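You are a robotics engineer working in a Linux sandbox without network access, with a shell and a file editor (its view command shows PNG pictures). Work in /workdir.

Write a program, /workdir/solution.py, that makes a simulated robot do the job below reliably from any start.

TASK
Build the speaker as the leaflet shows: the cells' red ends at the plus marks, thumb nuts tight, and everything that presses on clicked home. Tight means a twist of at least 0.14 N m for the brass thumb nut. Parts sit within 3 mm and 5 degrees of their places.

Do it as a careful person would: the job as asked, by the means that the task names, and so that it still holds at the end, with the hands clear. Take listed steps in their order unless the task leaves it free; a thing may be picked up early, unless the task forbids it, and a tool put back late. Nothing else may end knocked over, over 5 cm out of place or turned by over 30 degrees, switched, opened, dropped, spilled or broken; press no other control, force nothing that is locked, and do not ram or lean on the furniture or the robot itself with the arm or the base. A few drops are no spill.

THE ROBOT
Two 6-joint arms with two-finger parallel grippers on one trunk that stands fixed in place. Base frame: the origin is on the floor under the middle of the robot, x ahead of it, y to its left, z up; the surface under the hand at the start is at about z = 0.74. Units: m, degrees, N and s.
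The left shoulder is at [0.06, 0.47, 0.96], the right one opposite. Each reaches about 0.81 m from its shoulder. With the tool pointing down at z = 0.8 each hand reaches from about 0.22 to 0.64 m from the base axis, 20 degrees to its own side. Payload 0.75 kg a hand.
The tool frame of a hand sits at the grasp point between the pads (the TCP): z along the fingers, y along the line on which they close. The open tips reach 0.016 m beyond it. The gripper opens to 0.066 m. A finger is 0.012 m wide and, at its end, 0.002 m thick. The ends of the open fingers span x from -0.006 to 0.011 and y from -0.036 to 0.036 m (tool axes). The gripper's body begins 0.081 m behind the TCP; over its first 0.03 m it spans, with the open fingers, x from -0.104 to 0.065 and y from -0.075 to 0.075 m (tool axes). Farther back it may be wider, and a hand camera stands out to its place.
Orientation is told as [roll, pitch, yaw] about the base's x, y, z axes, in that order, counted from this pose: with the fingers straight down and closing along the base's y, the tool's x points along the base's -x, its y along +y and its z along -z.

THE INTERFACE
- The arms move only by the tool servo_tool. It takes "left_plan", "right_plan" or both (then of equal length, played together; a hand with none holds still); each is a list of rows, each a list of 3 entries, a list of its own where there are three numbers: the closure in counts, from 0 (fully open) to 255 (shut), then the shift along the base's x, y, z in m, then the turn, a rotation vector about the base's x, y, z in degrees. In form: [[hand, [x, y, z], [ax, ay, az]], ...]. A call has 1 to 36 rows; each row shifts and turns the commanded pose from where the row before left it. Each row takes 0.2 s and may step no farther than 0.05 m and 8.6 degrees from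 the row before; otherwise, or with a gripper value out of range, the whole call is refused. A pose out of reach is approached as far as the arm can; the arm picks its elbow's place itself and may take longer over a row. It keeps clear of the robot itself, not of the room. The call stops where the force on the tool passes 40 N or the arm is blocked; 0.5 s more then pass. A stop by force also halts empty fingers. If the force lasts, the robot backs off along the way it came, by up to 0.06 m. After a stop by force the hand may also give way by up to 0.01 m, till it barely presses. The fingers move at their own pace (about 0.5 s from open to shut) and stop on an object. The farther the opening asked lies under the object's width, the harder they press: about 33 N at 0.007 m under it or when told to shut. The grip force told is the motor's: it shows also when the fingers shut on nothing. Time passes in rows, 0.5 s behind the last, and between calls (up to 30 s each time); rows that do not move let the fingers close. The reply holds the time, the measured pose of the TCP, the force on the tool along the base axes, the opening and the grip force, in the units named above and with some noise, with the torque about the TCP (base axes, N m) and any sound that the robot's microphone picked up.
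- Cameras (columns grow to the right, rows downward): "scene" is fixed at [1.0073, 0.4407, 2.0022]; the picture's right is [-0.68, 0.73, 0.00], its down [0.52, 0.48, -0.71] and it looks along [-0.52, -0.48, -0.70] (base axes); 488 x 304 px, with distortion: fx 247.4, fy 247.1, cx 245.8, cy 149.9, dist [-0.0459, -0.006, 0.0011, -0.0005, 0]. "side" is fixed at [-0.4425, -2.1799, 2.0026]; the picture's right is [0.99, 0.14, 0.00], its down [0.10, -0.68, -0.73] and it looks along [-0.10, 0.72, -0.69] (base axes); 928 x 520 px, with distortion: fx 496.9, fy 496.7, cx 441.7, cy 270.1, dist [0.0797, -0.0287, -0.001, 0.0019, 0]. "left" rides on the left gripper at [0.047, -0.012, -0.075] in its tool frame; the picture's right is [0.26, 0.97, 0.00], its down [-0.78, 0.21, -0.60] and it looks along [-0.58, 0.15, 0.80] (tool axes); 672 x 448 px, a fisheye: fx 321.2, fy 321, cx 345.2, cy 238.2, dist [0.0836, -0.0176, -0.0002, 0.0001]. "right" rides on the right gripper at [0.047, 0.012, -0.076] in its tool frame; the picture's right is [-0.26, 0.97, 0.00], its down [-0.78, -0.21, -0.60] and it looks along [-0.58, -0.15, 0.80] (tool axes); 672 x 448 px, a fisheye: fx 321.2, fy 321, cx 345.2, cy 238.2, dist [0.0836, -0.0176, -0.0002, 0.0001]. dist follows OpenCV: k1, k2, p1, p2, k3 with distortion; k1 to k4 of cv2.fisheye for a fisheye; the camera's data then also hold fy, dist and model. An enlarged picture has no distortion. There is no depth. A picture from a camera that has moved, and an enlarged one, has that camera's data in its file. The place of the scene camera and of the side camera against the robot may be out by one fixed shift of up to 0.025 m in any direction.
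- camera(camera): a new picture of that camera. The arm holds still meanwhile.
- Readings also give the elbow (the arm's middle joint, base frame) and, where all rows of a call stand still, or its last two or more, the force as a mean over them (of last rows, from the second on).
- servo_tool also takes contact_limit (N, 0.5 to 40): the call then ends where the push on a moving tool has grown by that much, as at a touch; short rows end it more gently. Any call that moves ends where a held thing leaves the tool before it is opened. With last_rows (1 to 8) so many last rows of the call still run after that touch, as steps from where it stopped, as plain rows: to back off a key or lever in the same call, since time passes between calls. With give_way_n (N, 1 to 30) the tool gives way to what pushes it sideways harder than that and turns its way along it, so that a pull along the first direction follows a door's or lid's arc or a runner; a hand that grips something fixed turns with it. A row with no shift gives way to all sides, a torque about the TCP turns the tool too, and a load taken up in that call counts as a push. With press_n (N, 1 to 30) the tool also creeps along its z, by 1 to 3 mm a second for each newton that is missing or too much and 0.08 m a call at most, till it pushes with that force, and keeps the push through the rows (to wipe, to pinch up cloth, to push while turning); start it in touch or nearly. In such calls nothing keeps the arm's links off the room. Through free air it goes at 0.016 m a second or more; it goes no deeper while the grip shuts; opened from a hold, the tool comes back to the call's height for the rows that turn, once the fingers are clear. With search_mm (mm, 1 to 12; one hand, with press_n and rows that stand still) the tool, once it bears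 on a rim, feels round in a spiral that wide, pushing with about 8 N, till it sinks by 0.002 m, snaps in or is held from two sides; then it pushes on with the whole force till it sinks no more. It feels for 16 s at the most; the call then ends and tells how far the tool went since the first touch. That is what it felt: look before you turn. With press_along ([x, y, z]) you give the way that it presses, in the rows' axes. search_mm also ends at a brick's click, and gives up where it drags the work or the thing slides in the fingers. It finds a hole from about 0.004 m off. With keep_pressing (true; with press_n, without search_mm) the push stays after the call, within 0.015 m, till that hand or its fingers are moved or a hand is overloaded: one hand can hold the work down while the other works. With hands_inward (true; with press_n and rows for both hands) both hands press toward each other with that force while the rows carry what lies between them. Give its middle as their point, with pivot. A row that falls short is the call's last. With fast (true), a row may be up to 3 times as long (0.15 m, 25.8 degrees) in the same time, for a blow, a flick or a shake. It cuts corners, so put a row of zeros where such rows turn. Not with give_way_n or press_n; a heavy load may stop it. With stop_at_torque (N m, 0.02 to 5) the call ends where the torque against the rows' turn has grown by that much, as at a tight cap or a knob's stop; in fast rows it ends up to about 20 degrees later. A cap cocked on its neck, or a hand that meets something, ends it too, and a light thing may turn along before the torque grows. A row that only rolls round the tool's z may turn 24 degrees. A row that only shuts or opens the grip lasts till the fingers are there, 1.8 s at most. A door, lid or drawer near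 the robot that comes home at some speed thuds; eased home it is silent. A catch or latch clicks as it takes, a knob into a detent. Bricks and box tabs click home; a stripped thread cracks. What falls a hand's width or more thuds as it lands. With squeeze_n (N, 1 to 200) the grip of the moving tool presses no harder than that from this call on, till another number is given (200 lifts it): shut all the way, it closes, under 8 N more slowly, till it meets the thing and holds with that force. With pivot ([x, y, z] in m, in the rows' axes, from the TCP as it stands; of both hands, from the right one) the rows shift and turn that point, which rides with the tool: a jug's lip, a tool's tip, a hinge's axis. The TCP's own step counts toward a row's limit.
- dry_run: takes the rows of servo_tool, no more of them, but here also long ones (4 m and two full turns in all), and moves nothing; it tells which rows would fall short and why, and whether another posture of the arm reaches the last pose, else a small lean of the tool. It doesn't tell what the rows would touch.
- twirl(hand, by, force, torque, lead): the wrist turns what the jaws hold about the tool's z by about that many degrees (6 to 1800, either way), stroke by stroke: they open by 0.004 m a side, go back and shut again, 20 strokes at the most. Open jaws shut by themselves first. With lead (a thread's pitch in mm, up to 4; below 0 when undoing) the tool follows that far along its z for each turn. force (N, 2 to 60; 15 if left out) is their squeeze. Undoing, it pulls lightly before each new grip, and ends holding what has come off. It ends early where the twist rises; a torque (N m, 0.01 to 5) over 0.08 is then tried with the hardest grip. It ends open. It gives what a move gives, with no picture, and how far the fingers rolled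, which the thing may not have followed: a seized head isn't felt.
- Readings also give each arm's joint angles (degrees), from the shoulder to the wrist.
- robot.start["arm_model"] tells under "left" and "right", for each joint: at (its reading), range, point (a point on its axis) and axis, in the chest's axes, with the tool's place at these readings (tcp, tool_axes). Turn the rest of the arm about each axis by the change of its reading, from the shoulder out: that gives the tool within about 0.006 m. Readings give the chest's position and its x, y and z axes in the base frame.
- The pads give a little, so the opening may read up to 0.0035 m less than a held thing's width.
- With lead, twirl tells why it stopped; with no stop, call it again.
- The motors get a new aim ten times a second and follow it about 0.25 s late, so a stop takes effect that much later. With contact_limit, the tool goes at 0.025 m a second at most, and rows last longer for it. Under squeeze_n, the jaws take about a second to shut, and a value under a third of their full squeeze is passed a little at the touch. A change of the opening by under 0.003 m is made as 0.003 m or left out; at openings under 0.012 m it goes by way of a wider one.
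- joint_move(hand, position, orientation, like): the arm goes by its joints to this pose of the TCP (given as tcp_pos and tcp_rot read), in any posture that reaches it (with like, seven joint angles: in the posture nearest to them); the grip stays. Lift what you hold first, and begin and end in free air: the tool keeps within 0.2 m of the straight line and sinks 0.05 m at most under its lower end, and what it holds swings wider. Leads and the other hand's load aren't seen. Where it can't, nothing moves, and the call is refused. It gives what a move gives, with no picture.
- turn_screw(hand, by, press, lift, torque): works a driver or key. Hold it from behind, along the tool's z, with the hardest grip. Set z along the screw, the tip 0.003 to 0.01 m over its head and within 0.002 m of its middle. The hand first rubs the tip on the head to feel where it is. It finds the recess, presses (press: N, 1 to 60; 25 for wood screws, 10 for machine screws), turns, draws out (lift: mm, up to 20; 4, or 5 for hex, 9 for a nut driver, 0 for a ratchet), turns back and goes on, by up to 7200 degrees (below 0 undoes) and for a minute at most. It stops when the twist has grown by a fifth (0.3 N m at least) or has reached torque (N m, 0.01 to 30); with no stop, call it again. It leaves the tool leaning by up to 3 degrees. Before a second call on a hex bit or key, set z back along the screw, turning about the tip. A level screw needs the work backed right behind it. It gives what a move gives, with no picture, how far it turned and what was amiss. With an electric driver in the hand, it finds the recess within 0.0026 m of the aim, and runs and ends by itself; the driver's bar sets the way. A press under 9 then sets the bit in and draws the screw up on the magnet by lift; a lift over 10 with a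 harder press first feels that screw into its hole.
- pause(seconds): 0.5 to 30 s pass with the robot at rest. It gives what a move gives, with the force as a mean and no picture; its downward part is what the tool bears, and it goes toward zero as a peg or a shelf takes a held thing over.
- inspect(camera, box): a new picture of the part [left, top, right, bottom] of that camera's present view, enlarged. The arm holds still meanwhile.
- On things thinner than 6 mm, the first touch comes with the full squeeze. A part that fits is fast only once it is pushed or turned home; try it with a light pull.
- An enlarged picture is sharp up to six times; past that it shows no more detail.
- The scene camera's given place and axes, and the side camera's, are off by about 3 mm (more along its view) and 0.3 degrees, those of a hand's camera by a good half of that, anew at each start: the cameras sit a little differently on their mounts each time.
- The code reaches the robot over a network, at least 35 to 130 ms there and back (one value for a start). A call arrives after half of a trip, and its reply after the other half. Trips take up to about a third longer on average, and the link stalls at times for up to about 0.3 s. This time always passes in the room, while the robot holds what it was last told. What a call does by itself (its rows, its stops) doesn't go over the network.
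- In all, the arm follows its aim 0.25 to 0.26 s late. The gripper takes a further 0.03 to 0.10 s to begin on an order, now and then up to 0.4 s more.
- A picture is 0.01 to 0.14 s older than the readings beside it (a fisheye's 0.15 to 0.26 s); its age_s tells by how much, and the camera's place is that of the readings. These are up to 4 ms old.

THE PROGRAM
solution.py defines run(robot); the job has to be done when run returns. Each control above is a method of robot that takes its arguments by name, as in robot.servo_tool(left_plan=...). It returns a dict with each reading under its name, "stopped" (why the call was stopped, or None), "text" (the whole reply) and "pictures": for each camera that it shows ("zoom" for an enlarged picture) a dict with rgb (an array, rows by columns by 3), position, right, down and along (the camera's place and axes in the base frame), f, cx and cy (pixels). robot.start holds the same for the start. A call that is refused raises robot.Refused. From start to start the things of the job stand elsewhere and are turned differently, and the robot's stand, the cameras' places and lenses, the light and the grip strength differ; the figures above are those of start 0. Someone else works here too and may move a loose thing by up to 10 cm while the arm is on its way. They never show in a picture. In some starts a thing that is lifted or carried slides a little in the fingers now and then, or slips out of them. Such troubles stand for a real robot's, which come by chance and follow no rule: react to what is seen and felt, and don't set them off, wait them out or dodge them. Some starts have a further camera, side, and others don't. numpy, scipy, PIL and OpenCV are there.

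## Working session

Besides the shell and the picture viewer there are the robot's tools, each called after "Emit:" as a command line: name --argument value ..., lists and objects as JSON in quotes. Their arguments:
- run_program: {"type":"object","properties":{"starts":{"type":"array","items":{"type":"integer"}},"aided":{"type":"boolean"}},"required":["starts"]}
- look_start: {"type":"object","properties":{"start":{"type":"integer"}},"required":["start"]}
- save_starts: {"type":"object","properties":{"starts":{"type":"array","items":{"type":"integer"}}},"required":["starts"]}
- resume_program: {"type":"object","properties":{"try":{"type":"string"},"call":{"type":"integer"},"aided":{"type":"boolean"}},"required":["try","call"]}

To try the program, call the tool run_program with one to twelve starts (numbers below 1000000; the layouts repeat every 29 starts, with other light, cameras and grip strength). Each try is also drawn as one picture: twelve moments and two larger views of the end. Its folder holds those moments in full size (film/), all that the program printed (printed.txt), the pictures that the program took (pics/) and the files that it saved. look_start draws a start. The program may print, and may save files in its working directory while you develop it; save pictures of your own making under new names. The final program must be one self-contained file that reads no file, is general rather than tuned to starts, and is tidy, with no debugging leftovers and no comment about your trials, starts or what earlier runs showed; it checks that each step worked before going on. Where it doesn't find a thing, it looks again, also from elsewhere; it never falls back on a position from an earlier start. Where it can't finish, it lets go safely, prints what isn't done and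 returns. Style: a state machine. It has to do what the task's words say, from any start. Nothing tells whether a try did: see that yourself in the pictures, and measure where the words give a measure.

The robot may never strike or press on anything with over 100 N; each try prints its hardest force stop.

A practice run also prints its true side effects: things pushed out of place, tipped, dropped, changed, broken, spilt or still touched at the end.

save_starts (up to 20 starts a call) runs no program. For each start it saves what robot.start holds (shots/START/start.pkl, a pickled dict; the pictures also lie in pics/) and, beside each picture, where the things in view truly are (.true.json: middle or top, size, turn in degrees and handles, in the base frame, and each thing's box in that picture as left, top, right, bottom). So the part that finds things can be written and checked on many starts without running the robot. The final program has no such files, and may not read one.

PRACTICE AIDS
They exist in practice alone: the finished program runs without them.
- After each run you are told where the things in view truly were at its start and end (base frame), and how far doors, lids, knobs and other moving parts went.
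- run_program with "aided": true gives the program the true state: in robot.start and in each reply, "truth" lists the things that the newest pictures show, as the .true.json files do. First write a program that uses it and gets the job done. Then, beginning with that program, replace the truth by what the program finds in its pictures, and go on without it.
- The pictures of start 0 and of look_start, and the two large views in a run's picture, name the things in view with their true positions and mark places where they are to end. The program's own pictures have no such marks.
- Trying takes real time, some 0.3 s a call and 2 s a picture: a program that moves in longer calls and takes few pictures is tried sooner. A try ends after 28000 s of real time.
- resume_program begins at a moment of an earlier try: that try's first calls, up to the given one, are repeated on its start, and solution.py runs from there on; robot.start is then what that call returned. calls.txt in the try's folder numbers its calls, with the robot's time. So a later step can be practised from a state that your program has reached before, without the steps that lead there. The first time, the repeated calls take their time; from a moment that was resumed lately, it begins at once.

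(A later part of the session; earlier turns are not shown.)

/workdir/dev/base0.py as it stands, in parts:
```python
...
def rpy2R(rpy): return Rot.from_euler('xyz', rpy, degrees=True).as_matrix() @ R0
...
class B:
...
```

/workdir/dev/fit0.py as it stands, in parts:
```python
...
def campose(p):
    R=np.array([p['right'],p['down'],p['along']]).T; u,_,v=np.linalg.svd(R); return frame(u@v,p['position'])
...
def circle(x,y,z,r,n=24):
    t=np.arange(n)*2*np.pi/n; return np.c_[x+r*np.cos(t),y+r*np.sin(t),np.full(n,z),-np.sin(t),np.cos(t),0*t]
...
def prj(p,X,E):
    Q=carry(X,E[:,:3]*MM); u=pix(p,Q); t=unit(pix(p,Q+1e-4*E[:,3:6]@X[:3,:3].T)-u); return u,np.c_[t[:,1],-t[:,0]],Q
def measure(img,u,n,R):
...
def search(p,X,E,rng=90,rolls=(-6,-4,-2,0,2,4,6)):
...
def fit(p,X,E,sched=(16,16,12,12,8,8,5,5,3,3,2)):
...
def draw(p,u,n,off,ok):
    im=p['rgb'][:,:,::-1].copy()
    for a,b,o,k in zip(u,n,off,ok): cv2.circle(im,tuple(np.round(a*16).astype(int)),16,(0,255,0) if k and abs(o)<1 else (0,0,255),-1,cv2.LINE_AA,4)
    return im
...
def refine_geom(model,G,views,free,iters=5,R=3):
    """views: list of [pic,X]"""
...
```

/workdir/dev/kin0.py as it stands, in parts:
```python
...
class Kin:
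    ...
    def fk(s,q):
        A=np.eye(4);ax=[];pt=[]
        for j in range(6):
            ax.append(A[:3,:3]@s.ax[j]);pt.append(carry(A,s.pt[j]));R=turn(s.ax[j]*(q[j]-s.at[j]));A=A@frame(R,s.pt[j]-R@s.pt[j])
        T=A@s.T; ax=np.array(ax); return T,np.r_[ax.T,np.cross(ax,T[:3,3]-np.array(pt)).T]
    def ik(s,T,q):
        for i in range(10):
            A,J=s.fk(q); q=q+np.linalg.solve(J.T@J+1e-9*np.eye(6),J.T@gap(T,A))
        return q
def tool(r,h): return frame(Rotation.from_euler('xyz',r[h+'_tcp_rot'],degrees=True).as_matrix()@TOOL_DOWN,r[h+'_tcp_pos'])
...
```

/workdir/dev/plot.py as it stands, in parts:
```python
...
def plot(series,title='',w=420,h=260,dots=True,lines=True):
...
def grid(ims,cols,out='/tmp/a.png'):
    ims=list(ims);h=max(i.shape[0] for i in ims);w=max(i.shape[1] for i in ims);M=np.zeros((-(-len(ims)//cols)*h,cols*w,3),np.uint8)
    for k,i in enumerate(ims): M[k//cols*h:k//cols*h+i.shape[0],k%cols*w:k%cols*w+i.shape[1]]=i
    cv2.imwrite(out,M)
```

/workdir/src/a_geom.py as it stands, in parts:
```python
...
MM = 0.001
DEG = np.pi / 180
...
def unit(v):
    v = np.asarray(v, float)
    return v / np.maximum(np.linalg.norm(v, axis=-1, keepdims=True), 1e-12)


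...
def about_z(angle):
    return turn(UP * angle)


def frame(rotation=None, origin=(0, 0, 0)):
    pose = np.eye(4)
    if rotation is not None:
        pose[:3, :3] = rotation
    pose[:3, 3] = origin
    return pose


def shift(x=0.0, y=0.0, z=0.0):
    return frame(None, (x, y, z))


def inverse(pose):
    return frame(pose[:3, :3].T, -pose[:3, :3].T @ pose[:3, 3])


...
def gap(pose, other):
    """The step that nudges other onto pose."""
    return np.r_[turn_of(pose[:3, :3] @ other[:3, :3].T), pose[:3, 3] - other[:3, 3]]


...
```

Emit:
run_program --starts '[19]' --aided true

```text
start 19: the program ran to its end; ended at 221 s after 267 calls; force stops 0; side effects: none; picture: runs/010_start19/film.png
truly, at the start (base frame, m): speaker shell middle [0.473, -0.011, 0.77], turned -86.0 degrees; amplifier board middle [0.305, 0.396, 0.77], turned -48.0 degrees; speaker front panel middle [0.499, 0.328, 0.76], turned -84.0 degrees; speaker driver middle [0.542, -0.258, 0.763], turned -89.0 degrees; speaker driver middle [0.543, -0.378, 0.763], turned -89.0 degrees; lithium cell middle [0.429, 0.251, 0.753], turned -84.0 degrees; lithium cell middle [0.381, 0.246, 0.753], turned -84.0 degrees; brass thumb nut middle [0.309, 0.336, 0.75], turned 96.0 degrees; brass thumb nut middle [0.315, 0.278, 0.75], turned 96.0 degrees; brass thumb nut middle [0.321, 0.221, 0.75], turned 96.0 degrees; round grille middle [0.457, -0.259, 0.752], turned 91.0 degrees; tweeter middle [0.399, -0.224, 0.755], turned 97.0 degrees; round grille middle [0.458, -0.379, 0.752], turned 91.0 degrees; tweeter middle [0.391, -0.39, 0.755], turned 91.0 degrees; volume knob middle [0.391, -0.32, 0.753], turned 91.0 degrees; green button cap middle [0.338, -0.376, 0.751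], turned 91.0 degrees
truly, at the end (base frame, m): speaker shell middle [0.473, -0.011, 0.77], turned -86.0 degrees; amplifier board middle [0.305, 0.396, 0.77], turned -48.0 degrees; speaker front panel middle [0.499, 0.328, 0.76], turned -84.0 degrees; speaker driver middle [0.542, -0.258, 0.763], turned -89.0 degrees; speaker driver middle [0.543, -0.378, 0.763], turned -89.0 degrees; lithium cell middle [0.429, 0.251, 0.753], turned -84.0 degrees; lithium cell middle [0.381, 0.246, 0.753], turned -84.0 degrees; brass thumb nut middle [0.309, 0.336, 0.75], turned 96.0 degrees; brass thumb nut middle [0.315, 0.278, 0.75], turned 96.0 degrees; brass thumb nut middle [0.321, 0.221, 0.75], turned 96.0 degrees; round grille middle [0.457, -0.259, 0.752], turned 91.0 degrees; tweeter middle [0.399, -0.224, 0.755], turned 97.0 degrees; round grille middle [0.458, -0.379, 0.752], turned 91.0 degrees; tweeter middle [0.391, -0.39, 0.755], turned 91.0 degrees; volume knob middle [0.391, -0.32, 0.753], turned 91.0 degrees; green button cap middle [0.338, -0.376, 0.751], turned 91.0 degrees
```

```bash
cd /workdir/dev; python3 fit2.py
```

```text
[467.47 328.47 886.03] [464.38 328.83 891.49] [18.86 20.67 95.84  0.72 63.12  3.43] [19.03 18.7  97.83  0.54 61.37  1.47] 0.8268156424581006
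[467.47 328.47 886.03] [464.42 328.86 891.5 ] [18.86 20.67 95.84  0.72 63.12  3.43] [19.01 18.71 97.81  0.56 61.39  1.44] 0.8128491620111732
[467.32 328.48 885.8 ] [464.29 328.9  891.25] [18.86 20.69 95.87  0.72 63.11  3.43] [19.01 18.72 97.84  0.57 61.37  1.43] 0.8100558659217877
[466.98 328.79 884.91] [463.9  328.91 890.49] [18.83 20.75 95.95  0.74 63.07  3.38] [19.03 18.77 97.93  0.56 61.32  1.47] 0.8184357541899442
```

View /tmp/a.png

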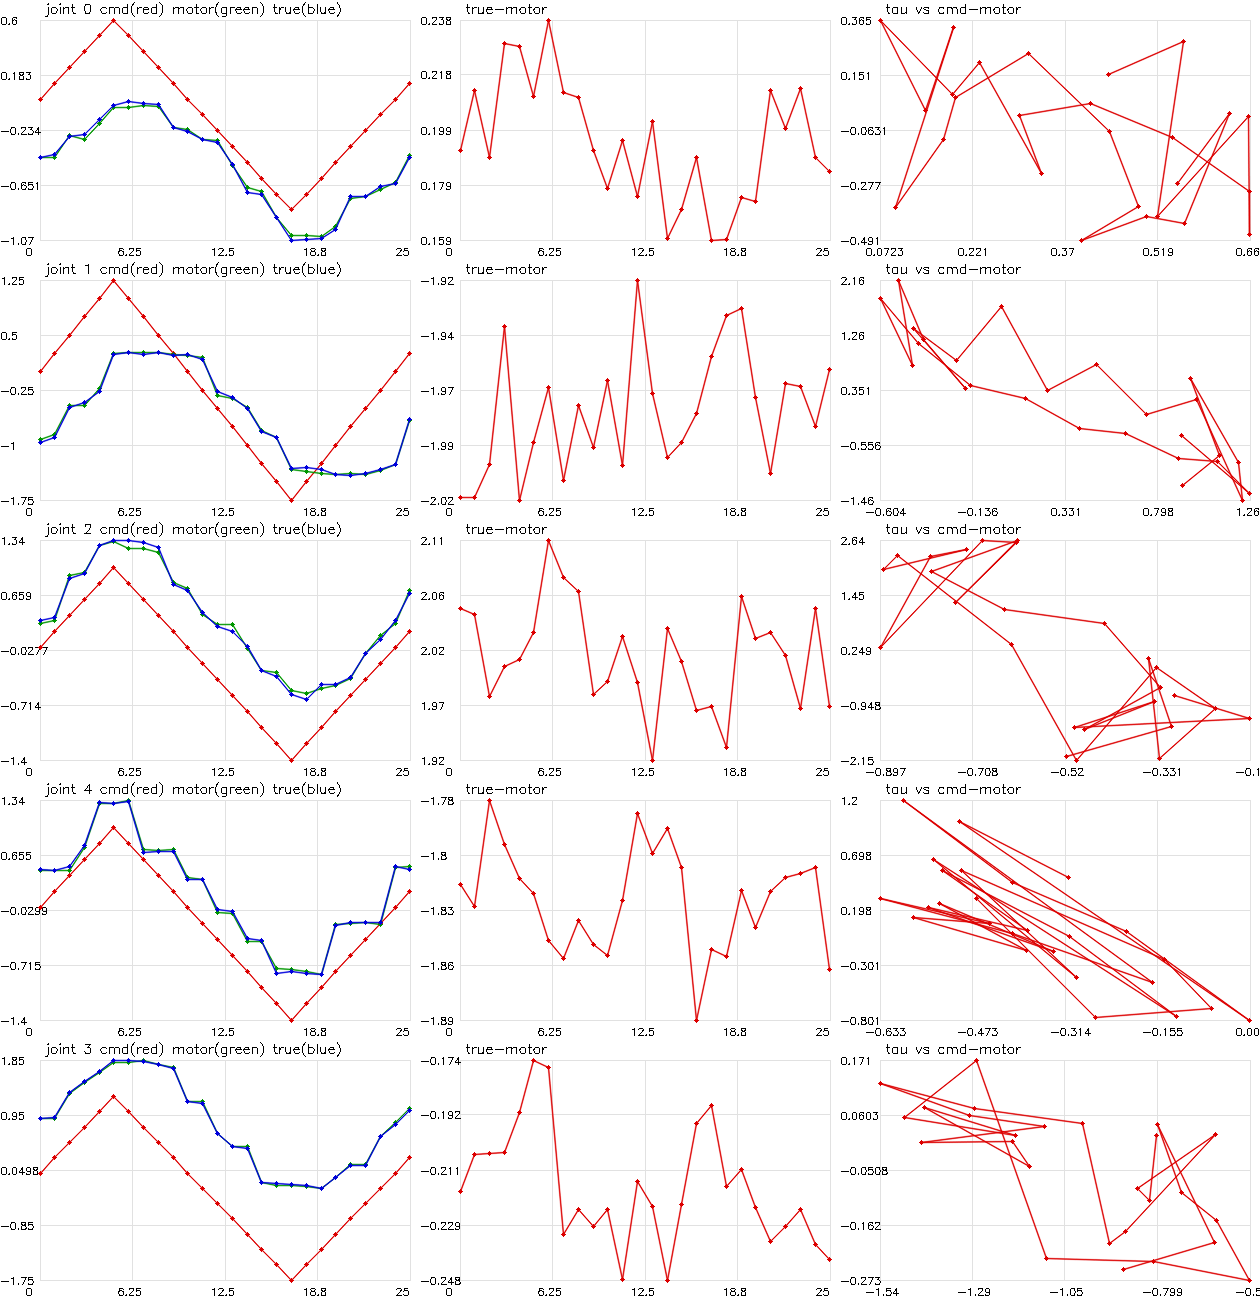

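```bash
cd /workdir
cat src/a_geom.py > solution.py; cat dev/base0.py >> solution.py; sed -n '/^class Kin/,/^def tool/p' dev/kin0.py >> solution.py; cat >> solution.py <<'E'
def run(robot):
    b = B(robot)
    log=[]; h='left'; K=Kin(robot.start['arm_model'][h])
    cmd=[tool(robot.start,h)]
    def go(Tn,n=None,still=2,tag=None):
        d=gap(Tn,cmd[0]); n=n or int(max(1,np.ceil(np.linalg.norm(d[3:])/.04),np.ceil(np.linalg.norm(d[:3])/DEG/8)))
        b.last=robot.servo_tool(left_plan=[[0,(d[3:]/n).tolist(),(d[:3]/n/DEG).tolist()]]*n+[[0,[0,0,0],[0,0,0]]]*still); cmd[0]=Tn
        log.append((tag,cmd[0],{k:v for k,v in b.last.items() if k not in('pictures','truth','text')}))
    go(frame(rpy2R([0,0,-50]),[0.40,0.05,0.90]))
    for i in range(30): go(cmd[0],tag='still')
    q=K.ik(cmd[0],np.array(b.last['left_joint angles'])[[0,1,3,4,5,6]]*DEG)
    for j,st in ((0,.04),(4,.08),(2,.08)):
        for sg,n in ((1,30),(-1,40)):
            for i in range(n):
                q[j]+=sg*st*DEG; go(K.fk(q)[0],tag=j)
    pickle.dump((robot.start['arm_model'],log),open('log.pkl','wb'))
E
cat > dev/fit3.py <<'E'
from kin0 import *
from plot import *
am,log=pickle.load(open(sys.argv[1]+'/log.pkl','rb')); K=Kin(am['left'])
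D=[]
for tag,c,r in log:
    qm=np.array(r['left_joint angles'])[[0,1,3,4,5,6]]*DEG; T=tool(r,'left'); qm=K.ik(T,qm); J=K.fk(qm)[1]
    D.append((tag,K.ik(c,qm)/DEG,qm/DEG,J.T@np.r_[r['left_torque'],r['left_force']],(T[:3,3]-c[:3,3])/MM))
ims=[]
for t in dict.fromkeys(x[0] for x in D[1:]):
    d=[x for x in D if x[0]==t]; c,m,ta,e=[np.array([x[k] for x in d]) for k in (1,2,3,4)]; i=np.arange(len(d)); j=t if isinstance(t,int) else 1
    ims+=[plot([(i,c[:,j]-c[0,j]),(i,m[:,j]-c[0,j])],f'{t}'),plot([(i,m[:,k]-c[:,k]) for k in range(6)],'motor-cmd r g b y m c',dots=False),plot([(i,ta[:,k]) for k in range(5)],'tau',dots=False)]
grid(ims,3)
E
```

```text
(no output)
```

Emit:
run_program --starts '[19]'

```text
start 19: the program ran to its end; ended at 280 s after 241 calls; force stops 0; side effects: none; picture: runs/011_start19/film.png
truly, at the start (base frame, m): speaker shell middle [0.473, -0.011, 0.77], turned -86.0 degrees; amplifier board middle [0.305, 0.396, 0.77], turned -48.0 degrees; speaker front panel middle [0.499, 0.328, 0.76], turned -84.0 degrees; speaker driver middle [0.542, -0.258, 0.763], turned -89.0 degrees; speaker driver middle [0.543, -0.378, 0.763], turned -89.0 degrees; lithium cell middle [0.429, 0.251, 0.753], turned -84.0 degrees; lithium cell middle [0.381, 0.246, 0.753], turned -84.0 degrees; brass thumb nut middle [0.309, 0.336, 0.75], turned 96.0 degrees; brass thumb nut middle [0.315, 0.278, 0.75], turned 96.0 degrees; brass thumb nut middle [0.321, 0.221, 0.75], turned 96.0 degrees; round grille middle [0.457, -0.259, 0.752], turned 91.0 degrees; tweeter middle [0.399, -0.224, 0.755], turned 97.0 degrees; round grille middle [0.458, -0.379, 0.752], turned 91.0 degrees; tweeter middle [0.391, -0.39, 0.755], turned 91.0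 degrees; volume knob middle [0.391, -0.32, 0.753], turned 91.0 degrees; green button cap middle [0.338, -0.376, 0.751], turned 91.0 degrees
truly, at the end (base frame, m): speaker shell middle [0.473, -0.011, 0.77], turned -86.0 degrees; amplifier board middle [0.305, 0.396, 0.77], turned -48.0 degrees; speaker front panel middle [0.499, 0.328, 0.76], turned -84.0 degrees; speaker driver middle [0.542, -0.258, 0.763], turned -89.0 degrees; speaker driver middle [0.543, -0.378, 0.763], turned -89.0 degrees; lithium cell middle [0.429, 0.251, 0.753], turned -84.0 degrees; lithium cell middle [0.381, 0.246, 0.753], turned -84.0 degrees; brass thumb nut middle [0.309, 0.336, 0.75], turned 96.0 degrees; brass thumb nut middle [0.315, 0.278, 0.75], turned 96.0 degrees; brass thumb nut middle [0.321, 0.221, 0.75], turned 96.0 degrees; round grille middle [0.457, -0.259, 0.752], turned 91.0 degrees; tweeter middle [0.399, -0.224, 0.755], turned 97.0 degrees; round grille middle [0.458, -0.379, 0.752], turned 91.0 degrees; tweeter middle [0.391, -0.39, 0.755], turned 91.0 degrees; volume knob middle [0.391, -0.32, 0.753], turned 91.0 degrees; green button cap middle [0.338, -0.376, 0.751], turned 91.0 degrees
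```

```bash
cd /workdir/dev; python3 fit3.py ../runs/011_start19
```

```text
(no output)
```

View /tmp/a.png

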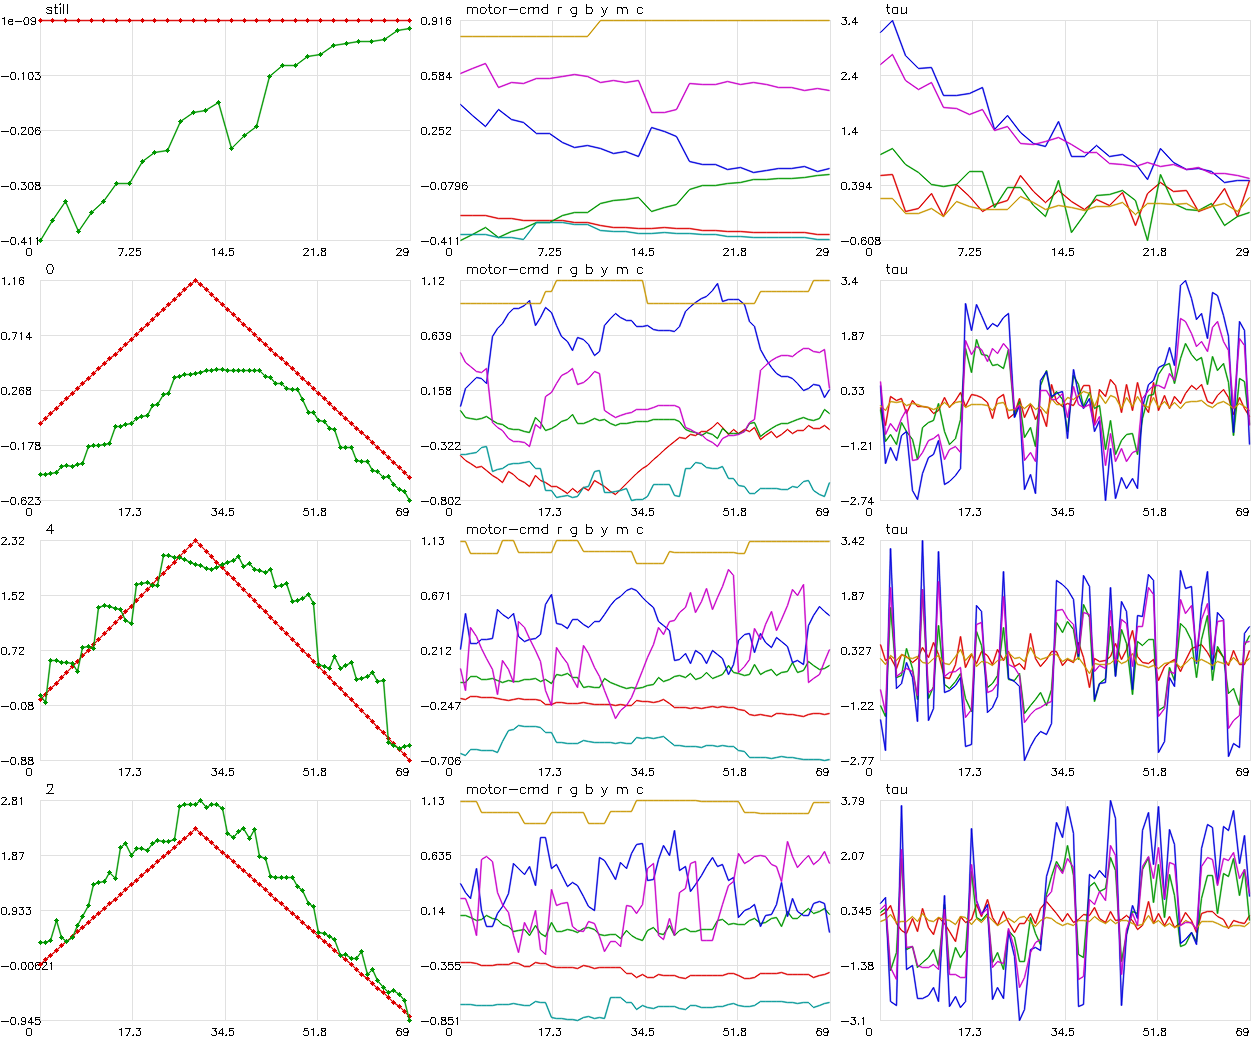

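```bash
cd /workdir/dev; cat > fit4.py <<'E'
from kin0 import *
from plot import *
am,log=pickle.load(open(sys.argv[1]+'/log.pkl','rb')); K=Kin(am['left'])
ims=[]
A=about_z(-np.arctan2(0.05-0.47,0.34))
for t in dict.fromkeys(x[0] for x in log[1:]):
    d=[x for x in log if x[0]==t]; i=np.arange(len(d))
    e=np.array([gap(tool(r,'left'),c) for _,c,r in d]); f=np.array([r['left_force'] for _,c,r in d])@A.T;tq=np.array([r['left_torque'] for _,c,r in d])@A.T
    ims+=[plot([(i,(e[:,3:]@A.T)[:,k]/MM) for k in range(3)],f'{t} pos err rad(r) tan(g) z(b)'),plot([(i,(e[:,:3]@A.T)[:,k]/DEG) for k in range(3)],'rot err'),plot([(i,f[:,k]) for k in range(3)]+[(i,tq[:,1]*10)],'force, 10*tq')]
grid(ims,3)
E
python3 fit4.py ../runs/011_start19
```

```text
(no output)
```

View /tmp/a.png

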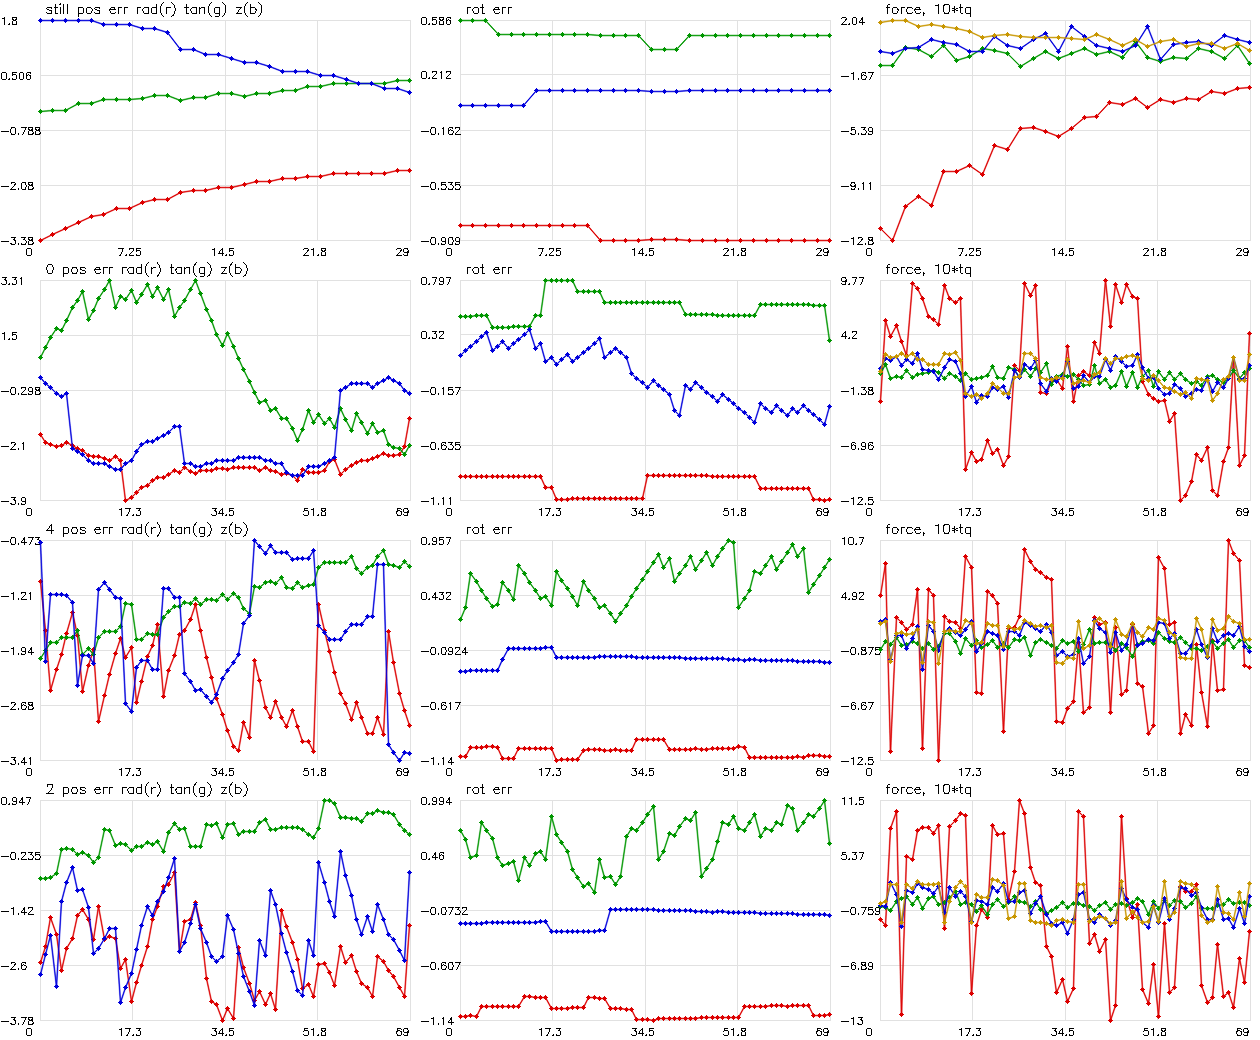

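```bash
cd /workdir; cat src/a_geom.py > solution.py; cat dev/base0.py >> solution.py; sed -n '/^class Kin/,/^def tool/p' dev/kin0.py >> solution.py; cat >> solution.py <<'E'
def run(robot):
    b = B(robot)
    log=[]; h='left'; K=Kin(robot.start['arm_model'][h])
    cmd=[frame(rpy2R([0,0,0]),robot.start['left_tcp_pos'])]
    def go(Tn,n=None,still=1,tag=None,**kw):
        d=gap(Tn,cmd[0]); n=n or int(max(1,np.ceil(np.linalg.norm(d[3:])/.04),np.ceil(np.linalg.norm(d[:3])/DEG/8)))
        b.last=robot.servo_tool(left_plan=[[0,(d[3:]/n).tolist(),(d[:3]/n/DEG).tolist()]]*n+[[0,[0,0,0],[0,0,0]]]*still,**kw); cmd[0]=Tn
        if b.last['stopped']: print(tag,b.last['stopped'])
        if tag: log.append((tag,cmd[0],{k:v for k,v in b.last.items() if k not in('pictures','truth','text')}))
    A=frame(rpy2R([0,0,-50]),[0.41,0.04,0.85]); go(A)
    rng=np.random.default_rng(0)
    for tag,n1,n2 in (('fast',1,1),('mid',5,3),('slow',15,8)):
        for i in range(10):
            Bp=shift(*rng.uniform(-.002,.002,2))@A
            go(shift(z=.025)@Bp); go(shift(z=.005)@Bp,n1,tag=tag); go(Bp,n2,tag=tag)
    go(shift(z=.025)@A)
    for i in range(25): go(shift(z=-.002)@cmd[0],1,tag='steps')
    pickle.dump((robot.start['arm_model'],log),open('log.pkl','wb'))
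E
```

```text
(no output)
```

Emit:
run_program --starts '[19]'

```text
start 19: the program ran to its end; ended at 167 s after 117 calls; force stops 0; side effects: none; picture: runs/012_start19/film.png
truly, at the start (base frame, m): speaker shell middle [0.473, -0.011, 0.77], turned -86.0 degrees; amplifier board middle [0.305, 0.396, 0.77], turned -48.0 degrees; speaker front panel middle [0.499, 0.328, 0.76], turned -84.0 degrees; speaker driver middle [0.542, -0.258, 0.763], turned -89.0 degrees; speaker driver middle [0.543, -0.378, 0.763], turned -89.0 degrees; lithium cell middle [0.429, 0.251, 0.753], turned -84.0 degrees; lithium cell middle [0.381, 0.246, 0.753], turned -84.0 degrees; brass thumb nut middle [0.309, 0.336, 0.75], turned 96.0 degrees; brass thumb nut middle [0.315, 0.278, 0.75], turned 96.0 degrees; brass thumb nut middle [0.321, 0.221, 0.75], turned 96.0 degrees; round grille middle [0.457, -0.259, 0.752], turned 91.0 degrees; tweeter middle [0.399, -0.224, 0.755], turned 97.0 degrees; round grille middle [0.458, -0.379, 0.752], turned 91.0 degrees; tweeter middle [0.391, -0.39, 0.755], turned 91.0 degrees; volume knob middle [0.391, -0.32, 0.753], turned 91.0 degrees; green button cap middle [0.338, -0.376, 0.751], turned 91.0 degrees
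truly, at the end (base frame, m): speaker shell middle [0.473, -0.011, 0.77], turned -86.0 degrees; amplifier board middle [0.305, 0.396, 0.77], turned -48.0 degrees; speaker front panel middle [0.499, 0.328, 0.76], turned -84.0 degrees; speaker driver middle [0.542, -0.258, 0.763], turned -89.0 degrees; speaker driver middle [0.543, -0.378, 0.763], turned -89.0 degrees; lithium cell middle [0.429, 0.251, 0.753], turned -84.0 degrees; lithium cell middle [0.381, 0.246, 0.753], turned -84.0 degrees; brass thumb nut middle [0.309, 0.336, 0.75], turned 96.0 degrees; brass thumb nut middle [0.315, 0.278, 0.75], turned 96.0 degrees; brass thumb nut middle [0.321, 0.221, 0.75], turned 96.0 degrees; round grille middle [0.457, -0.259, 0.752], turned 91.0 degrees; tweeter middle [0.399, -0.224, 0.755], turned 97.0 degrees; round grille middle [0.458, -0.379, 0.752], turned 91.0 degrees; tweeter middle [0.391, -0.39, 0.755], turned 91.0 degrees; volume knob middle [0.391, -0.32, 0.753], turned 91.0 degrees; green button cap middle [0.338, -0.376, 0.751], turned 91.0 degrees
```

```bash
cd /workdir/dev; sed -i 's/for x in log\[1:\]/for x in log/' fit4.py; python3 fit4.py ../runs/012_start19
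```

```text
(no output)
```

View /tmp/a.png

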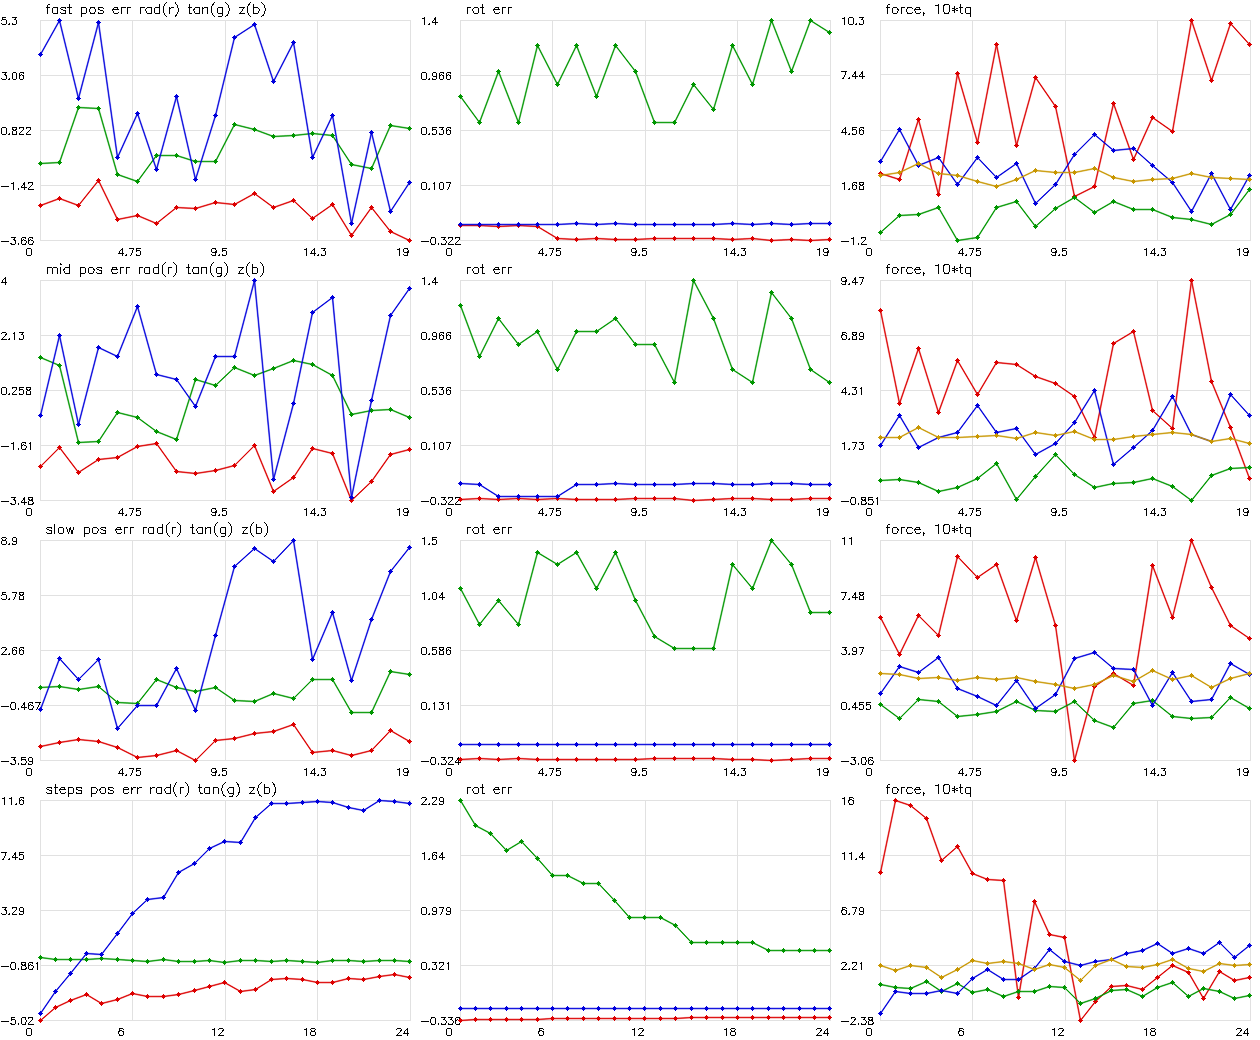

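```bash
cd /workdir/dev; cat > geo_shell.py <<'E'
from fit0 import *
from plot import grid
def poly(c,z,n=2):
    L=[]
    for i in range(len(c)):
        a=np.r_[c[i],z];b=np.r_[c[(i+1)%len(c)],z];t=(np.arange(n)+1)/(n+1);L.append(np.c_[a+t[:,None]*(b-a),np.tile(unit(b-a),(n,1))])
    return np.vstack(L)
def seg(a,b,n):
    a=np.array(a,float);b=np.array(b,float);t=(np.arange(n)+1)/(n+1);return np.c_[a+t[:,None]*(b-a),np.tile(unit(b-a),(n,1))]
def box(x,y,z,a,b,n=2): return poly([(x-a,y-b),(x+a,y-b),(x+a,y+b),(x-a,y+b)],z,n)
def sides(x,y,z0,z1,r,eye,n=4):
    d=np.array(eye[:2])-[x,y];D=np.linalg.norm(d);a=np.arctan2(d[1],d[0]);w=np.arccos(min(r/D,.99))
    return np.vstack([seg((x+r*np.cos(a+s*w),y+r*np.sin(a+s*w),z0),(x+r*np.cos(a+s*w),y+r*np.sin(a+s*w),z1),n) for s in(-1,1)])
def shell(g,eye):
    L=[];I=[];X,Y,H=g['X'],g['Y'],g['H']
    for s in(-1,1):
        z=0 if s*eye[0]>130 else H; L.append(seg((s*X,-Y,z),(s*X,Y,z),16))
        z=0 if s*eye[1]>55 else H; L.append(seg((-X,s*Y,z),(X,s*Y,z),36))
        I.append(seg((s*(X-g['W']),-30,H),(s*(X-g['W']),30,H),8));I.append(seg((-100,s*(Y-g['W']),H),(100,s*(Y-g['W']),H),16))
        a,b=g['ma'],g['mb'];x,y=s*g['px'],s*g['py']
        I.append(poly(np.array([(a,-b),(a,b),(b,b),(b,a),(-b,a),(-b,b),(-a,b),(-a,-b),(-b,-b),(-b,-a),(b,-a),(b,-b)])+[x,y],g['F'],1))
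        I.append(box(-x,y,g['F'],a,b,3)); I.append(box(0,y,g['BH'],g['bx'],g['by'],5))
        for t in(-1,1):
            for cy in('cy1','cy2'): I.append(box(t*g['cx'],s*g[cy],g['CH'],g['ca'],g['cb'],1))
            I.append(box(t*g['kx'],y,g['KH'],g['ka'],g['kb'],2))
            I.append(circle(t*g['qx'],s*g['qy'],g['QH'],g['qr'],10))
            I.append(circle(t*g['sx'],s*g['sy'],g['OH'],g['or_'],12)); L.append(sides(t*g['sx'],s*g['sy'],49,56,g['sr'],eye)); L.append(circle(t*g['sx'],s*g['sy'],g['ST'],g['tr'],8))
        I.append(circle(s*g['qx'],g['qy'],g['PH'],g['pr'],6));I.append(sides(s*g['qx'],g['qy'],g['QH']+1,g['QH']+4,g['pr2'],eye,2))
    return np.vstack(L+I)
GS=dict(X=130,Y=55,H=46,W=3,ma=6.5,mb=1.7,px=54.5,py=17.7,F=5,BH=8.5,bx=25,by=5,cx=21,cy1=29,cy2=6.4,CH=19.5,ca=3,cb=1.5,kx=34.7,KH=23.5,ka=.8,kb=5,qx=42.2,qy=22.2,QH=30.5,qr=3.7,sx=117,sy=41,OH=46,or_=7.5,sr=3,ST=59,tr=2.2,PH=39,pr=1,pr2=2.2)
if __name__=='__main__':
    import json
    W=frame(about_z(89*DEG),[.371,-.114,.74]); views=[]
    for n in ('003','004','008','009','012','013'):
        f=f'../runs/006_start2/pics/{n}_zoom'; p=json.load(open(f+'.json')); p['rgb']=cv2.imread(f+'.png')[:,:,::-1]
        X=inverse(campose(p))@W
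        if n in('004','009','013'): X=views[-1][1]
        else: X,sc=search(p,X,shell(GS,inverse(X)[:3,3]/MM))
        X=fit(p,X,shell(GS,inverse(X)[:3,3]/MM),(10,10,8,8,6,5,4,4,3))[0]; views.append([p,X])
    g=refine_geom(shell,GS,views,[k for k in GS if k not in('X','Y')],12,4)
    ims=[]
    for p,X in views[1:5]:
        u,n,Q=prj(p,X,shell(g,inverse(X)[:3,3]/MM)); off,ok=measure(cv2.GaussianBlur(p['rgb'].astype(np.float32),(0,0),.8),u,n,3); p['rgb']=(255*(p['rgb']/255)**.6).astype(np.uint8); ims.append(draw(p,u,n,off,ok))
    grid(ims,2)
E
python3 geo_shell.py
```

```text
inl 0.6102941176470589 {'H': 43.62, 'W': 2.55, 'ma': 6.73, 'mb': 1.64, 'px': 54.41, 'py': 17.64, 'F': 4.1, 'BH': 7.53, 'bx': 25.11, 'by': 4.96, 'cx': 21.18, 'cy1': 28.83, 'cy2': 6.44, 'CH': 17.16, 'ca': 2.98, 'cb': 1.44, 'kx': 34.75, 'KH': 21.48, 'ka': 0.94, 'kb': 4.98, 'qx': 42.34, 'qy': 22.18, 'QH': 28.86, 'qr': 3.82, 'sx': 117.82, 'sy': 41.35, 'OH': 43.95, 'or_': 7.56, 'sr': 2.58, 'ST': 56.97, 'tr': 2.85, 'PH': 36.87, 'pr': 0.79, 'pr2': 2.08}
```

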